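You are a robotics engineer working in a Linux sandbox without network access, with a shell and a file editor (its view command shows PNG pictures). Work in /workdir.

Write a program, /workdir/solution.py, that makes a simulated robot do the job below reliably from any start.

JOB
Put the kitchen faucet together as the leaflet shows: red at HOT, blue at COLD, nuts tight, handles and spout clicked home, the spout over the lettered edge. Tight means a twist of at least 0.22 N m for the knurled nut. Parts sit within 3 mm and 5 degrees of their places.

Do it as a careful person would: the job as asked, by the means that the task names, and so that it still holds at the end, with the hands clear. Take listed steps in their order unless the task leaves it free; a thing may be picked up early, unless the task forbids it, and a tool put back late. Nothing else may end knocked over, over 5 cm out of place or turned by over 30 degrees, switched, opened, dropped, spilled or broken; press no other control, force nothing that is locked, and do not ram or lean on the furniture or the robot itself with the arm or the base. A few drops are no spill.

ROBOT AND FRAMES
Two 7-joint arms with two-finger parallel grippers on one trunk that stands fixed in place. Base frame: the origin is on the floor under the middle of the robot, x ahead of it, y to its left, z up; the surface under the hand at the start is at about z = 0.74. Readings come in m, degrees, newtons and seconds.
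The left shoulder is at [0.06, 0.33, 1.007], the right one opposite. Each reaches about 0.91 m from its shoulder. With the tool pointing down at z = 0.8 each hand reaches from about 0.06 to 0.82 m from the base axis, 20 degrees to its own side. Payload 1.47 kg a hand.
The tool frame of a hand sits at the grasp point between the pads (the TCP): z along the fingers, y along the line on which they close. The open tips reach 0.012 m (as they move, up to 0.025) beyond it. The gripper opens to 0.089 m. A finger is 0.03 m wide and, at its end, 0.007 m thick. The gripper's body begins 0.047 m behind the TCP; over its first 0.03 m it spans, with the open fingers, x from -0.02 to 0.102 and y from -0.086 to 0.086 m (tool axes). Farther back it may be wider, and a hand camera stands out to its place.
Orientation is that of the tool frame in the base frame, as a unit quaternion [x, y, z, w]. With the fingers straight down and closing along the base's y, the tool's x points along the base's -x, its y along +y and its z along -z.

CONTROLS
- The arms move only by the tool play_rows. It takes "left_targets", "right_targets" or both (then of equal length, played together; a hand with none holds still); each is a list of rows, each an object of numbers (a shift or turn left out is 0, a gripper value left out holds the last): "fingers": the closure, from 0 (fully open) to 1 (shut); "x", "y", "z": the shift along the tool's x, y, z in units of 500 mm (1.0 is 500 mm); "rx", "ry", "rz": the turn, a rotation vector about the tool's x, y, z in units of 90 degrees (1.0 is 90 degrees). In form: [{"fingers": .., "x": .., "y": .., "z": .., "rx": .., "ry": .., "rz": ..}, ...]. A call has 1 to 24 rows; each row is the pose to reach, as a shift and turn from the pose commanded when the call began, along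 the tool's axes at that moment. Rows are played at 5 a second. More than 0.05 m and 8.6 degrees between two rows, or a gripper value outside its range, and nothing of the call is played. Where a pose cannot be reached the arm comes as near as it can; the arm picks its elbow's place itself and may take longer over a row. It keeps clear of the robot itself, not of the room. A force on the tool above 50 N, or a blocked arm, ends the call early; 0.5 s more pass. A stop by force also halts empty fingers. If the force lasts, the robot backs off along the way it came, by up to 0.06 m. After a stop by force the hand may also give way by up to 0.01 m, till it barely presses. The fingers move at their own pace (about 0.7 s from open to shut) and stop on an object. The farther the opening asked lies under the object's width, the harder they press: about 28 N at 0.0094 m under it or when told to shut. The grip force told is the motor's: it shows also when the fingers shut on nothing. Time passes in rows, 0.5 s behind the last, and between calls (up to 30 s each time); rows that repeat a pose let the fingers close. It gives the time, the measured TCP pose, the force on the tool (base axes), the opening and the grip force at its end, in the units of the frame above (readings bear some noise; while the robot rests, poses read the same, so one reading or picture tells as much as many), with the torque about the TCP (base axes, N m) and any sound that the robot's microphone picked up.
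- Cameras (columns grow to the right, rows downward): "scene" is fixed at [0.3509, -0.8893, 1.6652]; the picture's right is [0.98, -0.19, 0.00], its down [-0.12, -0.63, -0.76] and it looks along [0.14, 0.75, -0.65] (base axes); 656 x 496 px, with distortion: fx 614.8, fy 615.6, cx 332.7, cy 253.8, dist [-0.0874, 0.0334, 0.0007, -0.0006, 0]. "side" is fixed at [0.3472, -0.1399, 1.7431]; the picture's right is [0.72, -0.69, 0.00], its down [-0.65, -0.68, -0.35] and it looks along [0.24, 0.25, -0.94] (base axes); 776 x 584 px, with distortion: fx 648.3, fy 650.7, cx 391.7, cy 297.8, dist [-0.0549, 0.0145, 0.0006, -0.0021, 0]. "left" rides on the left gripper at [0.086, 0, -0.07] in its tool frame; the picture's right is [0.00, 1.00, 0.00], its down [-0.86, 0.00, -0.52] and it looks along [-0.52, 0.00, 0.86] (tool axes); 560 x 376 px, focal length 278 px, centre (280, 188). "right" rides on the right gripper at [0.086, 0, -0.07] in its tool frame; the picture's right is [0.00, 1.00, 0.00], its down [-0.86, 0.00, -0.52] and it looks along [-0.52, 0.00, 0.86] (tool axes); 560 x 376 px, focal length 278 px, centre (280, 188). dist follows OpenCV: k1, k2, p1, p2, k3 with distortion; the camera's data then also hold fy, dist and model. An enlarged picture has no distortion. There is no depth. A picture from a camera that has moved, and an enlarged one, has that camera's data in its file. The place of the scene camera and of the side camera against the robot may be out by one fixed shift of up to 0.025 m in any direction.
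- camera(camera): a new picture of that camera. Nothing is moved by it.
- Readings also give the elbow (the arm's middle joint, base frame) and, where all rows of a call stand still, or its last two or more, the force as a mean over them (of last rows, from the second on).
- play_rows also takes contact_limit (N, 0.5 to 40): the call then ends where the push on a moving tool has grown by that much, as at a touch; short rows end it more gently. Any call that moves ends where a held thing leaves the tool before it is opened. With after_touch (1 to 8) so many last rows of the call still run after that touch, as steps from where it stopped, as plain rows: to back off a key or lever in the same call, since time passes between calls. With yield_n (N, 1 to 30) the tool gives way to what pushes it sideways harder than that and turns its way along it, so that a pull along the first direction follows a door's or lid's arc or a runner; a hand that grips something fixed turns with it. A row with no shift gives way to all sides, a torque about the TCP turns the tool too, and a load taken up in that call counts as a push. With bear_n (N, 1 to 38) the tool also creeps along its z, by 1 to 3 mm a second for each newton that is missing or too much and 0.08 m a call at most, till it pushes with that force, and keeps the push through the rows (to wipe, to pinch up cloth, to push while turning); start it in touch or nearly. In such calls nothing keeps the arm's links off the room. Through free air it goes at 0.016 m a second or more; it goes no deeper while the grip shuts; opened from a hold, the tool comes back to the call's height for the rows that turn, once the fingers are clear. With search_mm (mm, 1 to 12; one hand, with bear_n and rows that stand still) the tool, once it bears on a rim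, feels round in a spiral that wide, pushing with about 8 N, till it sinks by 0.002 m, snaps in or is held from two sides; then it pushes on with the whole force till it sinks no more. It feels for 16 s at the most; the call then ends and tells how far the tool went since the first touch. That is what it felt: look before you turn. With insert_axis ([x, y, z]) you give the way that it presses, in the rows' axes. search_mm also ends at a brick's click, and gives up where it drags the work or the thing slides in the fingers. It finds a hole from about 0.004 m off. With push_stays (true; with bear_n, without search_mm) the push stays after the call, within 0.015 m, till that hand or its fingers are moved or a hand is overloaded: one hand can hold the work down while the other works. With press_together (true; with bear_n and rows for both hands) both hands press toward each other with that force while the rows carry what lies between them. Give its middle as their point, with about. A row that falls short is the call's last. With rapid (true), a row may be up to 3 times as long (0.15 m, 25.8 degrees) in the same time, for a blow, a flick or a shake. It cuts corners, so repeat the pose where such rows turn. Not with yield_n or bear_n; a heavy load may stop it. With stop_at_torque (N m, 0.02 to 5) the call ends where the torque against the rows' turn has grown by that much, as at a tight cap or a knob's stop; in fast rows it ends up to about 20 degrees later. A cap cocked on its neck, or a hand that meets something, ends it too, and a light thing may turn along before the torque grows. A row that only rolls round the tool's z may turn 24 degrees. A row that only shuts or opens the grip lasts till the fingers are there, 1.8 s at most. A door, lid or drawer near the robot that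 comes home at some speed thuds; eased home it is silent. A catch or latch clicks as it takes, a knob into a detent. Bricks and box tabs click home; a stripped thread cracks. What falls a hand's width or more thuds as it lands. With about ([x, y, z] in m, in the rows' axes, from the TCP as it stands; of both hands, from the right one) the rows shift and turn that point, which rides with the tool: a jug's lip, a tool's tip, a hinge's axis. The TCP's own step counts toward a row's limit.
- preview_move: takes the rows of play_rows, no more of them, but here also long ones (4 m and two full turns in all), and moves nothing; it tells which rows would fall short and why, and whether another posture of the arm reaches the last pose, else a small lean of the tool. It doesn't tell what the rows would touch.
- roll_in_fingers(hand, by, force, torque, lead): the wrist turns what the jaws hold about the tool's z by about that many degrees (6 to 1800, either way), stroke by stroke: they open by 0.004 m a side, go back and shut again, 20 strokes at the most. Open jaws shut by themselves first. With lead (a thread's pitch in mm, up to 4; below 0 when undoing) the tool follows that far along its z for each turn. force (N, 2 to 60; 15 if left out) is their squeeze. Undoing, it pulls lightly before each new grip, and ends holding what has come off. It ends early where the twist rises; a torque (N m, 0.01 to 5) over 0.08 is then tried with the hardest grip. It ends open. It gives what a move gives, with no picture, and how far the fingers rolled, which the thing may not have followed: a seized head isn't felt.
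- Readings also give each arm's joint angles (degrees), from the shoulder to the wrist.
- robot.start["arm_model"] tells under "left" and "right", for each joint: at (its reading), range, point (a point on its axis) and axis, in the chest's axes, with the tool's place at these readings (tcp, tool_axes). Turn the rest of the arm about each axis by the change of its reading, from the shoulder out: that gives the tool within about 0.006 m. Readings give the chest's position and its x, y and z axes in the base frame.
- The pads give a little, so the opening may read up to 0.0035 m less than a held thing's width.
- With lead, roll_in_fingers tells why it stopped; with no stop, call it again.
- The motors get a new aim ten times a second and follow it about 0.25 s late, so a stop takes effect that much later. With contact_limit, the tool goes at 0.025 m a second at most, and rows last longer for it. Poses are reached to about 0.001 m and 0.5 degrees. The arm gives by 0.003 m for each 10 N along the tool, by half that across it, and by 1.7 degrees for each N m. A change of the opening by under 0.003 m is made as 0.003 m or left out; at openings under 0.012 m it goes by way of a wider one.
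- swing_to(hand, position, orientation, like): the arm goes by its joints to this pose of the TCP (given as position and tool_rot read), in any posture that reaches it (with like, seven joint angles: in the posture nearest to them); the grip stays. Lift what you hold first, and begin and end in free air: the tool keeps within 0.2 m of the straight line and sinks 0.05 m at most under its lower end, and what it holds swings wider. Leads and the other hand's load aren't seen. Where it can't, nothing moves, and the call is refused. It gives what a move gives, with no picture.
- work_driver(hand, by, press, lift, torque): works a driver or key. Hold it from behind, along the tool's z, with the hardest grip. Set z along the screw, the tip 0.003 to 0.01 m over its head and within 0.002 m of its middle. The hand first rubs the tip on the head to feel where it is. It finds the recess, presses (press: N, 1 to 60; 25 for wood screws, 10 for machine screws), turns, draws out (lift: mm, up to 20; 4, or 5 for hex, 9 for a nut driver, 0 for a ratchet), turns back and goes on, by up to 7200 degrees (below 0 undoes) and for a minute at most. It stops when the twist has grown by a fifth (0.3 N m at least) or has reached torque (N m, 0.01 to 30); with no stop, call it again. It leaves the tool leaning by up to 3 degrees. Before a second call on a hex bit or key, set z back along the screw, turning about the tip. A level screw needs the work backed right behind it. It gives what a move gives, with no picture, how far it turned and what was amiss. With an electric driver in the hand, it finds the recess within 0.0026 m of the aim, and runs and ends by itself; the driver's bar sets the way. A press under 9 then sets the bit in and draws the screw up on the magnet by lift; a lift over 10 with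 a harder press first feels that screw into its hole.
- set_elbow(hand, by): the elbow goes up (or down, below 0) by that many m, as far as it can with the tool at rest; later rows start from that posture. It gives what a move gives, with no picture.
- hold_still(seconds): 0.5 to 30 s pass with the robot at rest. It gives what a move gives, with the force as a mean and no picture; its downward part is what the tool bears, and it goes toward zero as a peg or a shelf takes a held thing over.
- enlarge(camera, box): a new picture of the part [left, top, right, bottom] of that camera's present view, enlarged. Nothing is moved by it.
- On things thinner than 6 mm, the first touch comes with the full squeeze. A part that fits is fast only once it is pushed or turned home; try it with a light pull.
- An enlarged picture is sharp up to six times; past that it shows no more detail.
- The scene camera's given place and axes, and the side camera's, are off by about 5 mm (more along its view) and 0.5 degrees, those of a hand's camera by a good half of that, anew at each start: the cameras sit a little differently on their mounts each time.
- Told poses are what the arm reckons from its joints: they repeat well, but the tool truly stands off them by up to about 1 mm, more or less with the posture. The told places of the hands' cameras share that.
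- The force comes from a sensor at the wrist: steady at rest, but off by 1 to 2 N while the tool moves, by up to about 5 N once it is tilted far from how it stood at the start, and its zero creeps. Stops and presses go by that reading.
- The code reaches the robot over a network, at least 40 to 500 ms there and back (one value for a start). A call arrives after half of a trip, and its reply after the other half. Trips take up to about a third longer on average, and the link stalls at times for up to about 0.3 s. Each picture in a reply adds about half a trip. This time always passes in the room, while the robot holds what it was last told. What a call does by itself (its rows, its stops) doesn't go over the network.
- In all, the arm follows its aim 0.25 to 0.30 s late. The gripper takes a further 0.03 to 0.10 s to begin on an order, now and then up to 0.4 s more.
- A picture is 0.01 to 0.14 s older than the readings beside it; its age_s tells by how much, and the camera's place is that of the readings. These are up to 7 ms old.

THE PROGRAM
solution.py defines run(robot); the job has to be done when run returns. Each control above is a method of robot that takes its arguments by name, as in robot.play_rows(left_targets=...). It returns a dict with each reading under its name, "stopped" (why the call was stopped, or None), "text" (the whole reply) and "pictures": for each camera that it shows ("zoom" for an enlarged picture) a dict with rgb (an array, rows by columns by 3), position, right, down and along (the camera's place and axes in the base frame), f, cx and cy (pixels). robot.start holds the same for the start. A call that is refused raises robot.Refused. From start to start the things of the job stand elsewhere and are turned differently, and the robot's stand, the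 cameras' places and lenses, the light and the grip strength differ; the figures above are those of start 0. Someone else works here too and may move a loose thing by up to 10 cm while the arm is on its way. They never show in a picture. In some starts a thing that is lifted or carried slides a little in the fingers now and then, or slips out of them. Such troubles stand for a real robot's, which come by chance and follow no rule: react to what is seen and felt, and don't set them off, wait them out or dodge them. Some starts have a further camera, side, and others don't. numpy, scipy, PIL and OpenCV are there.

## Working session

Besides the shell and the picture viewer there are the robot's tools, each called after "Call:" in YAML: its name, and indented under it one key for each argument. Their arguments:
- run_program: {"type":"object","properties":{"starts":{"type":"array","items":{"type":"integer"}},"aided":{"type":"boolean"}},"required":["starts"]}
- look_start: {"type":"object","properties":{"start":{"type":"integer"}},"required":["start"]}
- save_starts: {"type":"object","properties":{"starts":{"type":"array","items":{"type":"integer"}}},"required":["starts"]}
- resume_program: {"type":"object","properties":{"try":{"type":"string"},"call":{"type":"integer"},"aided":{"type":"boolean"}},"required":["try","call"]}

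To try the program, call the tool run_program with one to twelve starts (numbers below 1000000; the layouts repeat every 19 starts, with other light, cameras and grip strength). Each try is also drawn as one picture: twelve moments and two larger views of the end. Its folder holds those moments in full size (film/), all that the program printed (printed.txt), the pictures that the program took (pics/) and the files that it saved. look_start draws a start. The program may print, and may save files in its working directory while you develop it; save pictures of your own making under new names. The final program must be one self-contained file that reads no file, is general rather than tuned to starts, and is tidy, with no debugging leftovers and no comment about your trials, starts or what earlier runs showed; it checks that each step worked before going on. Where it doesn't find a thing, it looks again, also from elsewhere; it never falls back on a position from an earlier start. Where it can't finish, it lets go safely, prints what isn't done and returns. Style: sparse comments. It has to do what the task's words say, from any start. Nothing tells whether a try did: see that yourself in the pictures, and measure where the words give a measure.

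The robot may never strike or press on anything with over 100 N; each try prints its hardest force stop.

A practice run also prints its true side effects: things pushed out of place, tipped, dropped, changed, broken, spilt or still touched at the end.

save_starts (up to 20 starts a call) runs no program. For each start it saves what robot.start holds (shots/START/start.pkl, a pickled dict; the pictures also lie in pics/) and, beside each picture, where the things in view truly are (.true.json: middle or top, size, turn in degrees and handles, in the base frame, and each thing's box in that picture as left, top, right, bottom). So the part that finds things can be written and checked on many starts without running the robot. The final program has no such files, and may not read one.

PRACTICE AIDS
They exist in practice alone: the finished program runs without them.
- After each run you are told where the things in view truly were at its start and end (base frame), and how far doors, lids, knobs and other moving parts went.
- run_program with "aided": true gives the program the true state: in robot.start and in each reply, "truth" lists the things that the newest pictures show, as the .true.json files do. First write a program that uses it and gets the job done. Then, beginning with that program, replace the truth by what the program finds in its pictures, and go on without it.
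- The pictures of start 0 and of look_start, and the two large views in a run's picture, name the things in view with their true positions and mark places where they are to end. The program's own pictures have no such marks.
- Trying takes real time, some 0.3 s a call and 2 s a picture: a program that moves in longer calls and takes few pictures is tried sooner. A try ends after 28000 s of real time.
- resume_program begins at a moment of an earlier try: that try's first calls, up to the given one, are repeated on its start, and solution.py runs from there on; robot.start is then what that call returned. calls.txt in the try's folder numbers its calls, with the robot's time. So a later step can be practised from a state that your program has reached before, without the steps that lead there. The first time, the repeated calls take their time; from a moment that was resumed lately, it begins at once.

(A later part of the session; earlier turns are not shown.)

```bash
cd /workdir && ls && wc -l src/*.py && cat src/a_geometry.py src/b_arm.py
```

```text
__pycache__
ba0.py
build.sh
cal0.pkl
cal2_0.pkl
cal2_10.pkl
cal_0.pkl
cal_10.pkl
dev.py
devnote.py
ed.py
exp.py
fing.pkl
loader.py
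meas.py
mont.py
mounts.pkl
o1.txt
o2.txt
par.sh
pics
runs
shots
sl.py
solution.py
sp_0.pkl
sp_10.pkl
spout0.pkl
src
src_025
start0
survey_collect.py
t1.py
t10.py
t11.py
t12.py
t13.py
t14.py
t15.py
t16.py
t17.py
t18.py
t19.py
t2.py
t20.py
t21.py
t22.py
t23.py
t24.py
t25.py
t26.py
t27.py
t28.py
t3.py
t4.py
t5.py
t6.py
t7.py
t8.py
t9.py
t_kin.py
v
x_swivel.py
xl.py
xlib.py
  109 src/a_geometry.py
  227 src/b_arm.py
  195 src/c_shapes.py
  404 src/d_vision.py
  243 src/e_parts.py
  256 src/f_bench.py
  177 src/g_plan.py
  434 src/h_job.py
 2045 total
"""Puts the kitchen faucet together: deck plate, cartridges, nuts, handles, collar, spout."""
from collections import namedtuple
from functools import lru_cache
from itertools import combinations, product

import cv2
import numpy as np
from scipy.optimize import least_squares
from scipy.spatial import ConvexHull
from scipy.spatial.distance import cdist
from scipy.spatial.transform import Rotation

MM = 0.001
TABLE = 0.74
EX, EY, EZ = np.eye(3)
RANDOM = np.random.default_rng(0)


class Trouble(Exception):
    """A step did not work; it may be tried again."""


class Blocked(Exception):
    """An arm has met something on a way that was thought to be free."""


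class Hopeless(Exception):
    """The job cannot go on."""


# ---------------------------------------------------------------- geometry

def unit(v):
    v = np.asarray(v, float)
    return v / np.maximum(np.linalg.norm(v, axis=-1, keepdims=True), 1e-12)


def turn(vector):
    """Rotation matrix of a rotation vector in degrees."""
    return cv2.Rodrigues(np.radians(np.asarray(vector, float)))[0]


def turn_of(matrix):
    return Rotation.from_matrix(matrix[..., :3, :3]).as_rotvec(degrees=True)


def frame(position=(0, 0, 0), rotation=None):
    pose = np.eye(4)
    pose[:3, 3] = position
    if rotation is not None:
        pose[:3, :3] = rotation
    return pose


def spun(vector):
    return frame(rotation=turn(vector))


def inverse(pose):
    return frame(-pose[:3, :3].T @ pose[:3, 3], pose[:3, :3].T)


def carry(pose, points):
    return np.asarray(points) @ pose[:3, :3].T + pose[:3, 3]


def shifted(pose, by):
    return frame(pose[:3, 3] + by, pose[:3, :3])


def backed(pose, by):
    return shifted(pose, -by * pose[:3, 2])


def angle_between(a, b):
    return float(np.degrees(np.arccos(np.clip(unit(a) @ unit(b), -1, 1))))


def aligning(a, b):
    """The least rotation that takes direction a to direction b."""
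    axis = np.cross(a, b)
    if np.linalg.norm(axis) < 1e-9:
        axis = np.cross(a, EX if abs(unit(a)[0]) < 0.9 else EY)
    return turn(unit(axis) * angle_between(a, b))


def gap(a, b):
    """Distance and angle between two poses."""
    return (float(np.linalg.norm(a[:3, 3] - b[:3, 3])),
            float(np.linalg.norm(turn_of(a[:3, :3].T @ b[:3, :3]))))


def straight(start, goal, step):
    """Poses on the straight way, the start left out."""
    length, angle = gap(start, goal)
    swing = turn_of(goal[:3, :3] @ start[:3, :3].T)
    return [frame(start[:3, 3] + share * (goal[:3, 3] - start[:3, 3]), turn(swing * share) @ start[:3, :3])
            for share in np.linspace(0, 1, int(max(length / step, angle / 5)) + 2)[1:]]


def heading(v):
    return float(np.degrees(np.arctan2(v[1], v[0])))


def hand_axes(yaw, pitch=0.0):
    """Fingers down, pitched so that they point to the heading yaw; the camera trails."""
    return turn(EZ * yaw) @ turn(-EY * pitch) @ np.diag([-1.0, 1.0, -1.0])


# ---------------------------------------------------------------- arms

OPEN = 0.0887
SIDES = {"left": 1.0, "right": -1.0}
CAMERA = frame((0.086, 0, -0.07), np.array([[0, -0.857, -0.515], [1, 0, 0], [0, -0.515, 0.857]]))


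def tip_reach(width):
    """How far the fingertips stand beyond the TCP at an opening."""
    link = 0.0355 - (OPEN - width) / 2
    return float(np.sqrt(0.055 ** 2 - link ** 2) - 0.030)


def chain(a, b, radius, count=4):
    return [(*point, radius) for point in np.linspace(a, b, count)]


@lru_cache(maxsize=None)
def gripper_balls(millimetres):
    """Balls (x, y, z, radius) that fill the gripper at an opening, in the tool's frame."""
    half, tip = millimetres / 2, tip_reach(millimetres * MM) / MM
    elbow = (0, 44 + 0.72 * half, -40 - 0.014 * half ** 2)
    side = [(x, half + 3.2, tip - z, 3.2) for x in np.linspace(-12.3, 12.3, 6) for z in (3.2, 8, 13, 18, 24, 30, 36)]
    side += [(x, half + y, tip - 0.5, 0.5) for x in (-15, 15) for y in (0.5, 6)]
    side += [(x, half + 9.5, tip - z, 4) for x in (-5, 0, 5) for z in range(12, 40, 5)]
    side += chain((0, half + 11, tip - 44), elbow, 11) + chain(elbow, (0, 40, -95), 11)[1:]
    side += chain((0, half + 7, tip - 48), (0, 14, -54), 7)
    side += [(x, y, z, 16) for x in (-6, 16) for y in (11, 34) for z in (-64, -88)] + [(3, 18, -125, 35)]
    middle = [(-42, 0, -100, 24), (91, 0, -81, 24), (0, 0, -165, 40), (0, 0, -205, 42)]
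    middle += chain((38, 0, -120), (80, 0, -90), 11)
    return np.vstack([side, np.array(side) * (1, -1, 1, 1), middle]) * MM


def hand_balls(pose, width):
    balls = gripper_balls(round(min(width, OPEN) / MM))
    return np.c_[carry(pose, balls[:, :3]), balls[:, 3]]


class Arm:
    """One arm: its kinematics, readings and moves. Its load is a part, `held` that part's pose in the hand."""

    def __init__(self, robot, readings, name):
        self.robot, self.readings, self.name, self.side = robot, readings, name, SIDES[name]
        model = readings["arm_model"][name]
        chest = frame(readings["chest position"], np.array(readings["chest axes"]).T)
        self.points = carry(chest, model["point"])
        self.axes = unit(model["axis"]) @ chest[:3, :3].T
        self.zero = np.array(model["at"])
        self.limits = np.array(model["range"])
        self.home = chest @ frame(model["tcp"], np.array(model["tool_axes"]).T)
        self.shoulder = self.points[0]
        self.aim = self.pose
        self.mount = np.eye(4)
        self.snaps = 0
        self.load = self.held = self.gripped = None

    def read(self, what):
        return np.array(self.readings[f"{self.name}_{what}"], float)

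    @property
    def pose(self):
        return frame(self.read("position"), Rotation.from_quat(self.read("tool_rot")).as_matrix())

    @property
    def width(self):
        return max(float(self.read("width")), 0.0)

    def forward(self, joints):
        pose, points, axes = np.eye(4), [], []
        for point, axis, angle in zip(self.points, self.axes, joints - self.zero):
            points.append(carry(pose, point))
            axes.append(pose[:3, :3] @ axis)
            rotation = turn(axis * angle)
            pose = pose @ frame(point - rotation @ point, rotation)
        return pose @ self.home, np.array(points), np.array(axes)

    def link_balls(self, joints):
        points = self.forward(joints)[1]
        return np.array(chain(points[3], points[4], 0.055, 6) + chain(points[4], points[6], 0.048, 3)[1:])

    def balls(self):
        return np.vstack([hand_balls(self.pose, self.width), self.link_balls(self.read("joint angles"))])

    def solve(self, pose, margin=0.0):
        """Joint angles with the elbow up for a pose, or None; margin is spare reach."""
        wrist = pose[:3, 3] - 0.247 * pose[:3, 2] - self.shoulder
        if not 0.2 < np.linalg.norm(wrist) < 0.725 - margin:
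            return None
        joints = np.array([-self.side * heading(wrist), 25, 0, 80, 0, 70, 0], float)
        moving = [0, 1, 3, 4, 5, 6]
        now, _, axes = self.forward(joints)
        joints[6] = turn_of(pose[:3, :3] @ (aligning(now[:3, 2], pose[:3, 2]) @ now[:3, :3]).T) \
            @ pose[:3, 2] * np.sign(axes[6] @ now[:3, 2])
        for _ in range(40):
            now, points, axes = self.forward(joints)
            error = np.r_[pose[:3, 3] - now[:3, 3],
                          0.3 * cv2.Rodrigues(pose[:3, :3] @ now[:3, :3].T)[0].ravel()]
            if np.linalg.norm(error) < 0.05 * MM:
                joints[[4, 6]] = (joints[[4, 6]] + 180) % 360 - 180
                inside = np.all((joints > self.limits[:, 0] + 1 + 400 * margin)
                                & (joints < self.limits[:, 1] - 1 - 400 * margin))
                spare = 0.647 - np.linalg.norm(points[4] - self.shoulder)
                return joints if inside and spare > margin else None
            jacobian = np.hstack([np.cross(axes, now[:3, 3] - points), 0.3 * axes])[moving].T
            step = np.degrees(np.linalg.solve(jacobian.T @ jacobian + 2e-5 * np.eye(6),
                                              jacobian.T @ error))
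            joints[moving] += step * min(1.0, 20 / np.abs(step).max())
            joints[3] = max(joints[3], 27)
        return None

    def within_reach(self, pose):
        """The pose, drawn toward the shoulder as far as it takes to reach it."""
        for _ in range(25):
            if self.solve(pose, 0.005) is not None:
                break
            pose = shifted(pose, unit((self.shoulder - pose[:3, 3]) * (1, 1, 0)) * 0.01)
        return pose

    def sweep(self, way, step):
        """Joint angles along a list of postures, a step or its like in angle apart."""
        postures = []
        for start, goal in zip(way, way[1:]):
            poses = [self.forward(joints)[0] for joints in np.linspace(start, goal, 7)]
            length, angle = np.max([gap(a, b) for a, b in zip(poses, poses[1:])], axis=0) * 6
            postures += list(np.linspace(start, goal, int(max(length, angle / 200) / step) + 2)[1:])
        return postures

    def call(self, control, **arguments):
        try:
            reply = getattr(self.robot, control)(**arguments)
        except self.robot.Refused as refusal:
            raise Trouble(f"{control} was refused: {refusal}") from None
        self.readings.update(reply)
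        self.snaps += "snap" in str(reply.get("heard"))
        if self.load:
            self.check_hold(reply.get("stopped") or "")
        return reply

    def check_hold(self, stopped):
        part, before, self.gripped = self.load, self.gripped, self.width
        part.pose = self.pose @ self.held
        if "left the tool" in stopped or self.width < 0.003:
            self.load, part.lost = None, True
            raise Trouble(f"the {part.name} slipped out of the fingers")
        if abs(self.width - before) > 0.004:
            raise Trouble(f"the {part.name} has turned in the fingers")

    def play(self, poses, width=None, **options):
        """Plays poses as rows; returns why the call was stopped, if it was."""
        rows = []
        for pose in poses:
            step = inverse(self.aim) @ pose
            values = np.r_[step[:3, 3] / 0.5, turn_of(step) / 90]
            rows.append(dict(zip(("x", "y", "z", "rx", "ry", "rz"), map(float, values))))
            if width is not None:
                rows[-1]["fingers"] = float(np.clip(1 - width / OPEN, 0, 1))
        stopped = self.call("play_rows", **{self.name + "_targets": rows}, **options)["stopped"]
        self.aim = poses[-1]
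        if stopped or "bear_n" in options:
            self.settle()
        return stopped

    def follow(self, poses, width=None, **options):
        """Goes through the poses and comes to rest; later moves count from where the hand truly is."""
        poses = poses + poses[-1:] * 2
        for first in range(0, len(poses) - 2, 21):
            stopped = self.play(poses[first:first + (23 if len(poses) - first < 24 else 21)], width, **options)
            if stopped:
                return stopped
            if gap(self.pose, self.aim)[0] > 0.015:
                self.settle()
                break
        self.aim = self.pose
        return None

    def move(self, goal, touch=None):
        """A straight move, which ends at a touch of that many newtons."""
        return self.follow(straight(self.aim, goal, 0.012), **({"contact_limit": touch} if touch else {}))

    def reach(self, goal, touch=None):
        """A straight move that makes up for what the hand fell short."""
        for _ in range(3):
            stopped = self.move(goal, touch)
            if stopped or gap(self.pose, goal)[0] < 0.5 * MM and gap(self.pose, goal)[1] < 0.4:
                return stopped
        return None

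    def swing(self, goal):
        """Goes by the joints, which restores the posture with the elbow up."""
        quaternion = Rotation.from_matrix(goal[:3, :3]).as_quat()
        self.call("swing_to", hand=self.name, position=goal[:3, 3].tolist(),
                  orientation=quaternion.tolist(), like=self.solve(goal).tolist())
        self.settle()

    def settle(self):
        self.call("hold_still", seconds=0.5)
        self.aim = self.pose

    def grip(self, width):
        self.play([self.aim], width)
        self.settle()

    def push(self, by, limit, zero, home=None):
        """Goes down (up, if `by` is negative) in steps, steering against the arm's give.

        It ends after that way, at the limit of force, at a snap, or once it bears hard below the
        height `home`. The force is counted from `zero`. Returns how far it went.
        """
        line, snaps, way = self.pose, self.snaps, np.sign(by)
        height, sliding = line[2, 3], 0.0
        for _ in range(60):
            force, before, height = self.read("mean force") - zero, height, self.pose[2, 3]
            sliding = force[2] if before - height > 0.002 else sliding
            note("  push", (self.pose[:3, 3] - line[:3, 3]) / MM, force, self.read("torque"), self.snaps - snaps)
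            if way * force[2] > limit or way * (line[2, 3] - height) > abs(by) or self.snaps > snaps:
                break
            if home and height < home and force[2] > sliding + 9:
                break
            line = shifted(line, force * (0.1 * MM, 0.1 * MM, 0))
            step = 0.8 * (line - self.pose)[:3, 3] * (1, 1, 0) - way * 0.003 * EZ
            rotation = turn(0.8 * turn_of(line[:3, :3] @ self.pose[:3, :3].T)) @ self.aim[:3, :3]
            if self.play([frame(self.aim[:3, 3] + step, rotation)] * 3):
                break
        self.move(self.pose)
        return abs(line[2, 3] - self.pose[2, 3])
```

```bash
cd /workdir && cat src/h_job.py
```

```text
# ---------------------------------------------------------------- the job

PUSH, TWIST, STROKE = 43.0, 0.4, 150


class Job(Bench):
    """Takes the parts to their seats one by one, and looks and feels whether each step worked."""

    def __init__(self, robot):
        super().__init__(robot)
        self.spout = self.parts[-1]
        self.grasp = self.origin = None

    # ---- what is where

    def seat(self, part):
        return self.body @ part.seat

    def faucet(self):
        """The body with what has been put on it, as a landmark."""
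        pieces = [Placed(part.shape, inverse(self.body) @ part.pose) for part in self.parts if part.done]
        return Shape([Placed(BODY, np.eye(4)), *pieces]), self.body

    def height(self, part):
        return part.pose[2, 3] - self.seat(part)[2, 3]

    def on_axis(self, part):
        """Whether the part stands on or in its post, however it is turned."""
        return (np.linalg.norm((part.pose - self.seat(part))[:2, 3]) < 0.003
                and angle_between(part.pose[:3, 2], EZ) < 4.5 and abs(self.height(part)) < part.tight + 0.004)

    def misturn(self, part, pose):
        """By how much the part in this pose has yet to be turned about its post."""
        return turn_of(part.nearest_turn(self.seat(part), pose) @ inverse(pose))[2]

    def stowed(self, part):
        return part is self.spout and part.pose[2, 2] > 0.99 and gap(part.pose, self.holder)[0] < 0.006

    def in_holder(self, yaw, sag=2.3):
        """The spout in its holder, where its weight tips it as far as the hole allows."""
        plug = frame(0.013 * EZ)
        return frame(self.holder[:3, 3], turn(EZ * yaw)) @ plug @ spun(-EY * sag) @ inverse(plug)

    def lose(self, part, why):
        part.lost = True
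        raise Trouble(f"the {part.name} {why}")

    # ---- looking

    def plugged(self, part):
        return part is self.spout and (self.stowed(part) or self.on_axis(part))

    def glance(self, arm, part):
        """Corrects the part's pose from one close picture; True if it was much as thought."""
        views, others = [self.look_at(arm, part.middle, part.size + 0.01)], self.solids(part)
        if self.plugged(part):
            near = fit(SPOUT, part.pose, views, (0.15, 0.15, 0, 0.2, 0.2, 1), FINE, others, part.pose)
            far = fit_plugged(part.pose, views, others)
        else:
            near = fit(part.shape, part.pose, views, (1, 1, 0, 0, 0, 1), FINE, others)
            far = fit(part.shape, part.pose, views, LYING, (4, 3, *FINE), others)
        pose, support = far if far[1] > near[1] + 0.04 else near
        if part.turns is ROUND:
            pose = part.nearest_turn(pose, part.pose)
        note("confirm", part, pose, support, views)
        if support < SURE - 0.03:
            self.lose(part, "is not where it was")
        (distance, angle), part.pose = gap(pose, part.pose), pose
        return distance < 0.007 and angle < 6

    def confirm(self, arm, part):
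        if not self.glance(arm, part):
            self.lose(part, "has shifted")

    def watch(self, arm, part, landmark, stay=False):
        """Pictures of a part by the hand at work and, from the side, by the other one."""
        observer, radius = self.other(arm), part.size + 0.02
        points = carry(part.pose, [(0, 0, 0.01), (-2 * BEND * MM, 0, 0.11), on_bend(90) * MM]
                       if part is self.spout else [part.shape.middle / 2])
        views = [self.look_at(arm, points.mean(0), radius)]
        if stay:
            views.append(self.look_at(observer, points.mean(0), radius))
        while len(views) < 2 + (part is self.spout) and self.take_vantage(
                observer, points, radius, [view.eye for view in views], part, 55):
            views.append(self.look_at(observer, points.mean(0), radius))
        return [self.register(view, landmark) for view in views] if landmark else views

    def measure_hold(self, arm, landmark, stay):
        """Finds how the load truly sits in the hand, as seen from the landmark."""
        part = arm.load
        views = self.watch(arm, part, landmark, stay)
        pose, support = fit_held(part, arm.pose, views, self.solids(part))
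        note("hold", part, pose, support, views)
        if support < SURE:
            raise Trouble(f"the {part.name} cannot be made out in the hand")
        part.pose = part.nearest_turn(pose, part.pose) if part.turns is ROUND else pose
        arm.held = inverse(arm.pose) @ part.pose

    def review(self, arm, part, landmark, stay=False):
        """Finds how a part stands after the hand has left it."""
        views, others = self.watch(arm, part, landmark, stay), self.solids(part)
        if self.plugged(part):
            start = self.in_holder(heading(part.pose[:, 0])) if self.stowed(part) else part.pose
            pose, support = fit_plugged(start, views, others)
        elif part is self.spout:
            pose, support = fit_spout(part.pose, views, others)
        else:
            starts = [shifted(part.pose, rise * EZ) for rise in np.arange(0, part.tight + MM, 0.006)]
            pose, support = fit_placed(part, starts, views, others, 0.07 * (part.pose[2, 2] > 0.99))
        note("review", part, pose, support, views)
        if support < SURE:
            self.lose(part, "is not where it was put")
        part.pose = on_table(part, pose)

    # ---- taking and leaving

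    def withdraw(self, arm, by=0.04):
        arm.move(backed(arm.pose, by), touch=15)

    def let_go(self, arm, by=0.04):
        arm.load = None
        arm.grip(self.grasp.opening)
        self.withdraw(arm, by)

    def take_hold(self, part, grasp):
        arm, self.grasp = grasp.arm, grasp
        note("take", part.name, arm.name, grasp.opening, grasp.way_out, angle_between((part.pose @ grasp.pinch)[:3, 2], -EZ), angle_between((grasp.goal @ grasp.pinch)[:3, 2], -EZ), grasp.goal[:3, 3])
        self.park(self.other(arm))
        self.travel(arm, backed(part.pose @ grasp.pinch, APPROACH), grasp.opening)
        self.confirm(arm, part)
        hand = part.pose @ grasp.pinch
        part.failed.append(grasp.pinch)
        if arm.move(backed(hand, APPROACH - 0.005), touch=8) or arm.reach(hand, touch=6):
            self.withdraw(arm, APPROACH)
            self.lose(part, "could not be reached")
        arm.grip(0)
        note("gripped", arm.width, grasp.width, arm.read("grip_force"), arm.read("force"))
        if not -0.006 < arm.width - grasp.width < 0.004:
            self.let_go(arm, APPROACH)
            self.lose(part, "was missed")
        part.failed.pop()
        arm.load, arm.held, arm.gripped, self.origin = part, inverse(arm.pose) @ part.pose, arm.width, part.pose

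    def lift(self, arm):
        part, shift = arm.load, self.grasp.way_out
        part.fast = False
        if self.stowed(part) or self.on_axis(part):
            if self.stowed(part):
                arm.move(self.in_holder(heading(part.pose[:, 0]), 0) @ inverse(arm.held), touch=12)
            caught = arm.push(-0.03, 25, arm.read("mean force")) < 0.02
        else:
            caught = shift.any() and arm.move(shifted(arm.pose, shift), touch=15)
        if caught or arm.move(shifted(arm.pose, (self.origin[2, 3] + 0.04 - part.pose[2, 3]) * EZ), touch=20):
            part.failed.append(self.grasp.pinch)
            arm.move(self.origin @ inverse(arm.held), touch=8)
            self.let_go(arm, APPROACH)
            self.lose(part, "is caught on something")

    def put_back(self, arm):
        """Lays the load down where it came from or, failing that, below where it is."""
        part, shift = arm.load, self.grasp.way_out
        part.failed.append(self.grasp.pinch)
        if not arm.move(shifted(arm.pose, 0.02 * EZ), touch=15):
            hand = self.origin @ inverse(arm.held)
            try:
                self.park(self.other(arm))
                self.travel(arm, shifted(hand, shift + 0.045 * EZ))
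                if not arm.move(shifted(hand, shift), touch=4):
                    arm.move(hand, touch=6)
            except (Trouble, Blocked):
                if arm.load:
                    arm.move(shifted(arm.pose, (TABLE - arm.pose[2, 3]) * EZ), touch=4)
        self.let_go(arm, APPROACH)
        part.lost = True

    def recover(self):
        """Gets both hands empty and clear of everything."""
        for arm in self.arms:
            try:
                arm.settle()
                if arm.load:
                    self.put_back(arm)
            except Trouble as trouble:
                print(trouble)
                return self.recover()
            if arm.read("grip_force") > 5 and arm.width > 0.003:
                arm.grip(min(arm.width + 0.015, OPEN))
            for _ in range(6):
                balls = hand_balls(arm.pose, arm.width)
                if room(balls, self.obstacles()) < 0.01:
                    way = unit(EZ - arm.pose[:3, 2]) if room(balls, self.solids()) < 0.01 else EZ
                    arm.move(arm.within_reach(shifted(arm.pose, 0.04 * way)), touch=12)
        return None

    # ---- putting on

    def lower(self, arm, hand, zero):
        """Lowers the load as far as it goes freely, feeling for the hole if it lands on a rim."""
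        def left():
            return arm.pose[2, 3] - hand[2, 3] - arm.load.tight

        arm.move(shifted(hand, (arm.load.tight - 0.002) * EZ), touch=4)
        note("lowered", left() / MM, arm.read("mean force") - zero)
        if left() > 0.004:
            down = arm.aim[:3, :3].T @ -EZ
            arm.play([arm.aim] * 3, bear_n=8, search_mm=4, insert_axis=down.tolist())
            note("searched", left() / MM, (arm.pose - hand)[:3, 3] / MM, arm.read("mean force") - zero)
            if left() > 0.004:
                arm.push(left(), 12, zero)
        return left() < 0.004

    def insert(self, arm, goal, landmark):
        """Brings the load from above its goal into it; returns the force's zero."""
        part = arm.load
        for attempt in range(4):
            self.measure_hold(arm, landmark, attempt > 0)
            hand = part.nearest_turn(goal, part.pose) @ inverse(arm.held)
            if attempt == 0 and gap(arm.pose, hand)[1] > 2:
                arm.reach(shifted(hand, part.lift * EZ), touch=6)
                continue
            arm.reach(shifted(hand, (part.lift - 0.004) * EZ), touch=6)
            zero = arm.read("mean force")
            if self.lower(arm, hand, zero):
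                return zero
            arm.move(shifted(hand, part.lift * EZ), touch=20)
        raise Trouble(f"the {part.name} does not go in")

    def drive_home(self, arm, zero):
        """Pushes the load on. Where it slides in the fingers, they come to bear on its flange."""
        part, snaps = arm.load, arm.snaps
        if part is self.spout:
            self.square_up(arm)
        above = self.height(part)
        arm.push(above + 0.012, PUSH, zero, None if part.tight < 0.01 else arm.pose[2, 3] - above + 0.003)
        part.fast = part.fast or arm.snaps > snaps

    def square_up(self, arm):
        """Turns the spout in its post until the outlet is over the lettered edge."""
        spout, post = self.spout, frame(self.seat(self.spout)[:3, 3])
        for _ in range(3):
            views, others = self.watch(arm, spout, self.faucet(), True), self.solids(spout)
            pose = fit_plugged(frame(post[:3, 3] + MM * EZ, upright(spout.pose, 0)[:3, :3]), views, others)[0]
            support, error = fit_swivel(pose, views, others, 0)[1], self.misturn(spout, pose)
            note("square", spout, pose, support, views)
            if support < SURE - 0.03:
                continue
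            if abs(error) < 1.5:
                return
            arm.held = inverse(arm.pose) @ frame(spout.pose[:3, 3], pose[:3, :3])
            arm.move(post @ spun(EZ * np.clip(error, -20, 20)) @ inverse(post) @ arm.pose, touch=12)

    def transfer(self, part, grasp, landmark):
        """Takes a part to the grasp's goal: on the faucet, in the holder or, with no landmark, on the table."""
        arm = grasp.arm
        self.take_hold(part, grasp)
        self.lift(arm)
        self.travel(arm, shifted(grasp.goal, part.lift * EZ) @ inverse(arm.held))
        if landmark:
            zero = self.insert(arm, grasp.goal, landmark)
            if landmark[0] is not HOLDER and part.tight and part.shape is not NUT:
                self.drive_home(arm, zero)
        else:
            self.measure_hold(arm, None, False)
            hand = grasp.goal @ inverse(arm.held)
            arm.move(shifted(hand, 0.02 * EZ), touch=6)
            arm.move(shifted(hand, -0.004 * EZ), touch=3)
        self.let_go(arm)
        part.pose = part.nearest_turn(grasp.goal, part.pose)
        self.review(arm, part, landmark, stay=True)

    def drag(self, plate, arm, hook, shift):
        self.park(self.other(arm))
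        self.travel(arm, shifted(plate.pose @ hook, 0.04 * EZ), 0)
        self.confirm(arm, plate)
        hand, play = plate.pose @ hook, 0.011 * unit(shift)
        note('drag', shift / MM, turn_of(hook))
        stopped = (arm.move(shifted(hand, 0.03 * EZ), touch=6) or arm.reach(hand, touch=4)
                   or arm.move(shifted(hand, shift + play), touch=12))
        arm.move(shifted(arm.pose, -0.3 * play), touch=12)
        arm.move(shifted(arm.pose, 0.04 * EZ), touch=15)
        if stopped:
            self.lose(plate, "could not be drawn out")
        plate.pose = shifted(plate.pose, shift)
        self.glance(arm, plate)

    def advance(self, part, goals, landmark, least=0.008):
        """Takes a part to one of the goals or a stage nearer; False if there is no way."""
        grasp = plan_grasp(self, part, part.pose, goals, MARGINS[:2], grips=LOW_GRIPS if self.stowed(part) else None)
        if not grasp and part.shape is PLATE and part.pose[2, 2] > 0.999 and part.pose[2, 3] < TABLE + 0.005:
            plan = plan_drag(self, part, goals)
            if plan:
                self.drag(part, *plan)
                return True
        grasp = grasp or plan_grasp(self, part, part.pose, goals)
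        if not grasp:
            grasp, landmark = plan_by_stages(self, part, goals, least), None
        if grasp:
            self.transfer(part, grasp, landmark)
        return bool(grasp)

    # ---- making fast

    def hover(self, part, height, width, stroke=0):
        """Brings a hand straight over the part's seat, with room for a stroke about it.

        Returns the arm and the pose that has its fingertips at the height over the seat.
        """
        place = self.seat(part)[:3, 3] + (height + tip_reach(width)) * EZ
        obstacles = self.obstacles(*(other for other in self.parts if other is part or other.done))
        options = []
        for arm, yaw in product(self.arms, range(0, 360, 15)):
            hands = [frame(place, hand_axes(yaw - by)) for by in np.linspace(0, stroke, stroke // 20 + 1)]
            postures = [arm.solve(hand, 0.002) for hand in [*hands, shifted(hands[0], 0.03 * EZ)]]
            if all(joints is not None for joints in postures) and np.ptp(postures, axis=0)[6] < stroke + 20:
                clear = room(np.vstack([hand_balls(hand, width) for hand in hands]), obstacles)
                cost = np.linalg.norm(place - arm.shoulder) + abs(np.mean(postures, axis=0)[6]) / 2000
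                options.append((cost - 20 * min(clear, 0.015), clear, arm, hands[0]))
        _, clear, arm, hand = min(options, key=lambda option: option[0], default=(0, 0, None, None))
        if clear < 0.002:
            raise Trouble(f"no hand can work on the {part.name}")
        self.park(self.other(arm))
        self.travel(arm, shifted(hand, 0.03 * EZ), width)
        view = self.look_at(arm, part.middle, part.size + 0.02)
        eye = view.eye
        return arm, shifted(hand, (eye - self.register(view, self.faucet()).eye) * (1, 1, 0))

    def tighten(self, nut):
        arm, hand = self.hover(nut, 0.003 + max(self.height(nut), 0), 0.062, STROKE + 10)
        if arm.move(shifted(hand, 0.025 * EZ), touch=6) or arm.reach(hand, touch=6):
            self.withdraw(arm)
            self.lose(nut, "could not be reached")
        for _ in range(14):
            reply = arm.call("roll_in_fingers", hand=arm.name, by=STROKE, force=25, torque=TWIST, lead=2)
            arm.settle()
            note("rolled", reply["fingers rolled"], reply["strokes"], reply["stopped"], (arm.pose - hand)[:3, 3] / MM, turn_of(arm.pose @ inverse(hand)), arm.width, reply["clock"])
            if reply["stopped"]:
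                nut.fast = "torque asked for" in reply["stopped"]
                break
            hand = frame([*hand[:2, 3], max(arm.pose[2, 3], hand[2, 3] - MM)], hand[:3, :3])
            arm.follow(straight(arm.aim, hand, 0.02)[::-4][::-1])
        arm.grip(0.062)
        self.withdraw(arm)
        nut.pose = self.seat(nut)
        self.review(arm, nut, self.faucet())

    def press_home(self, part):
        """Presses on the top of a part with the shut fingers."""
        above = self.height(part)
        arm, hand = self.hover(part, part.shape.high[2] + above, 0)
        arm.reach(shifted(hand, 0.005 * EZ), touch=6)
        snaps = arm.snaps
        arm.push(above + 0.009, PUSH, arm.read("mean force"))
        part.fast = arm.snaps > snaps
        self.withdraw(arm)
        part.pose = part.nearest_turn(self.seat(part), part.pose)
        self.review(arm, part, self.faucet())

    def press_spout(self, spout):
        grasp = plan_grasp(self, spout, spout.pose, [self.seat(spout)], grips=LOW_GRIPS)
        if not grasp:
            raise Trouble("no hand can work on the spout")
        self.take_hold(spout, grasp)
        self.drive_home(grasp.arm, grasp.arm.read("mean force"))
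        self.let_go(grasp.arm)
        spout.pose = self.seat(spout)
        self.review(grasp.arm, spout, self.faucet(), stay=True)

    # ---- the order of work

    def step(self, part):
        """One step toward having the part home; True once it is."""
        askew = abs(self.misturn(part, part.pose)) > (3 if part is self.spout else 4)
        if not self.on_axis(part) or askew and part is not self.spout:
            lying = part is self.spout and not self.stowed(part)
            if not (lying and self.advance(part, holder_goals(self), (HOLDER, self.holder))
                    or self.advance(part, turned(self.seat(part), part.turns), self.faucet())):
                self.lose(part, "cannot be gripped as it lies")
        elif self.height(part) < 0.002 and not askew and (part.fast or not 0 < part.tight < 0.01):
            part.done = True
            if part.turns is ROUND:
                part.pose = part.nearest_turn(self.seat(part), part.pose)
        elif part.shape is NUT:
            self.tighten(part)
        elif part is self.spout:
            self.press_spout(part)
        else:
            self.press_home(part)
        return part.done

    def stow(self, spout):
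        """One step toward standing the spout in its holder; True once that is done or has to wait."""
        return self.stowed(spout) or not self.advance(spout, holder_goals(self), (HOLDER, self.holder), 0.02)

    def persist(self, step, tries, part=None):
        """Repeats a step until it has worked, clearing up after each mishap."""
        for _ in range(tries):
            try:
                if part and part.lost:
                    self.find(part)
                if step(part) if part else step():
                    return True
            except (Trouble, Blocked) as trouble:
                print(trouble)
                note("TROUBLE", trouble)
                self.recover()
        return False

    def work(self):
        if not self.persist(self.survey, 4):
            raise Hopeless("the table could not be surveyed")
        self.persist(self.stow, 8, self.spout)
        for part in self.parts:
            self.persist(lambda part: True, 3, part)
        for part in self.parts:
            if not self.persist(self.step, 16, part):
                raise Hopeless(f"the {part.name} would not go on")
            note("DONE", part.name, self.readings["clock"])

    def leave(self):
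        """Gets the hands empty and well away."""
        self.recover()
        for arm in self.arms:
            self.persist(lambda: self.park(arm) or True, 3)


def run(robot):
    job = Job(robot)
    try:
        job.work()
    except Hopeless as hopeless:
        print(hopeless)
    job.leave()
    undone = [part.name for part in job.parts if not part.done]
    print("not done: " + ", ".join(undone) if undone else "the faucet is together")
```

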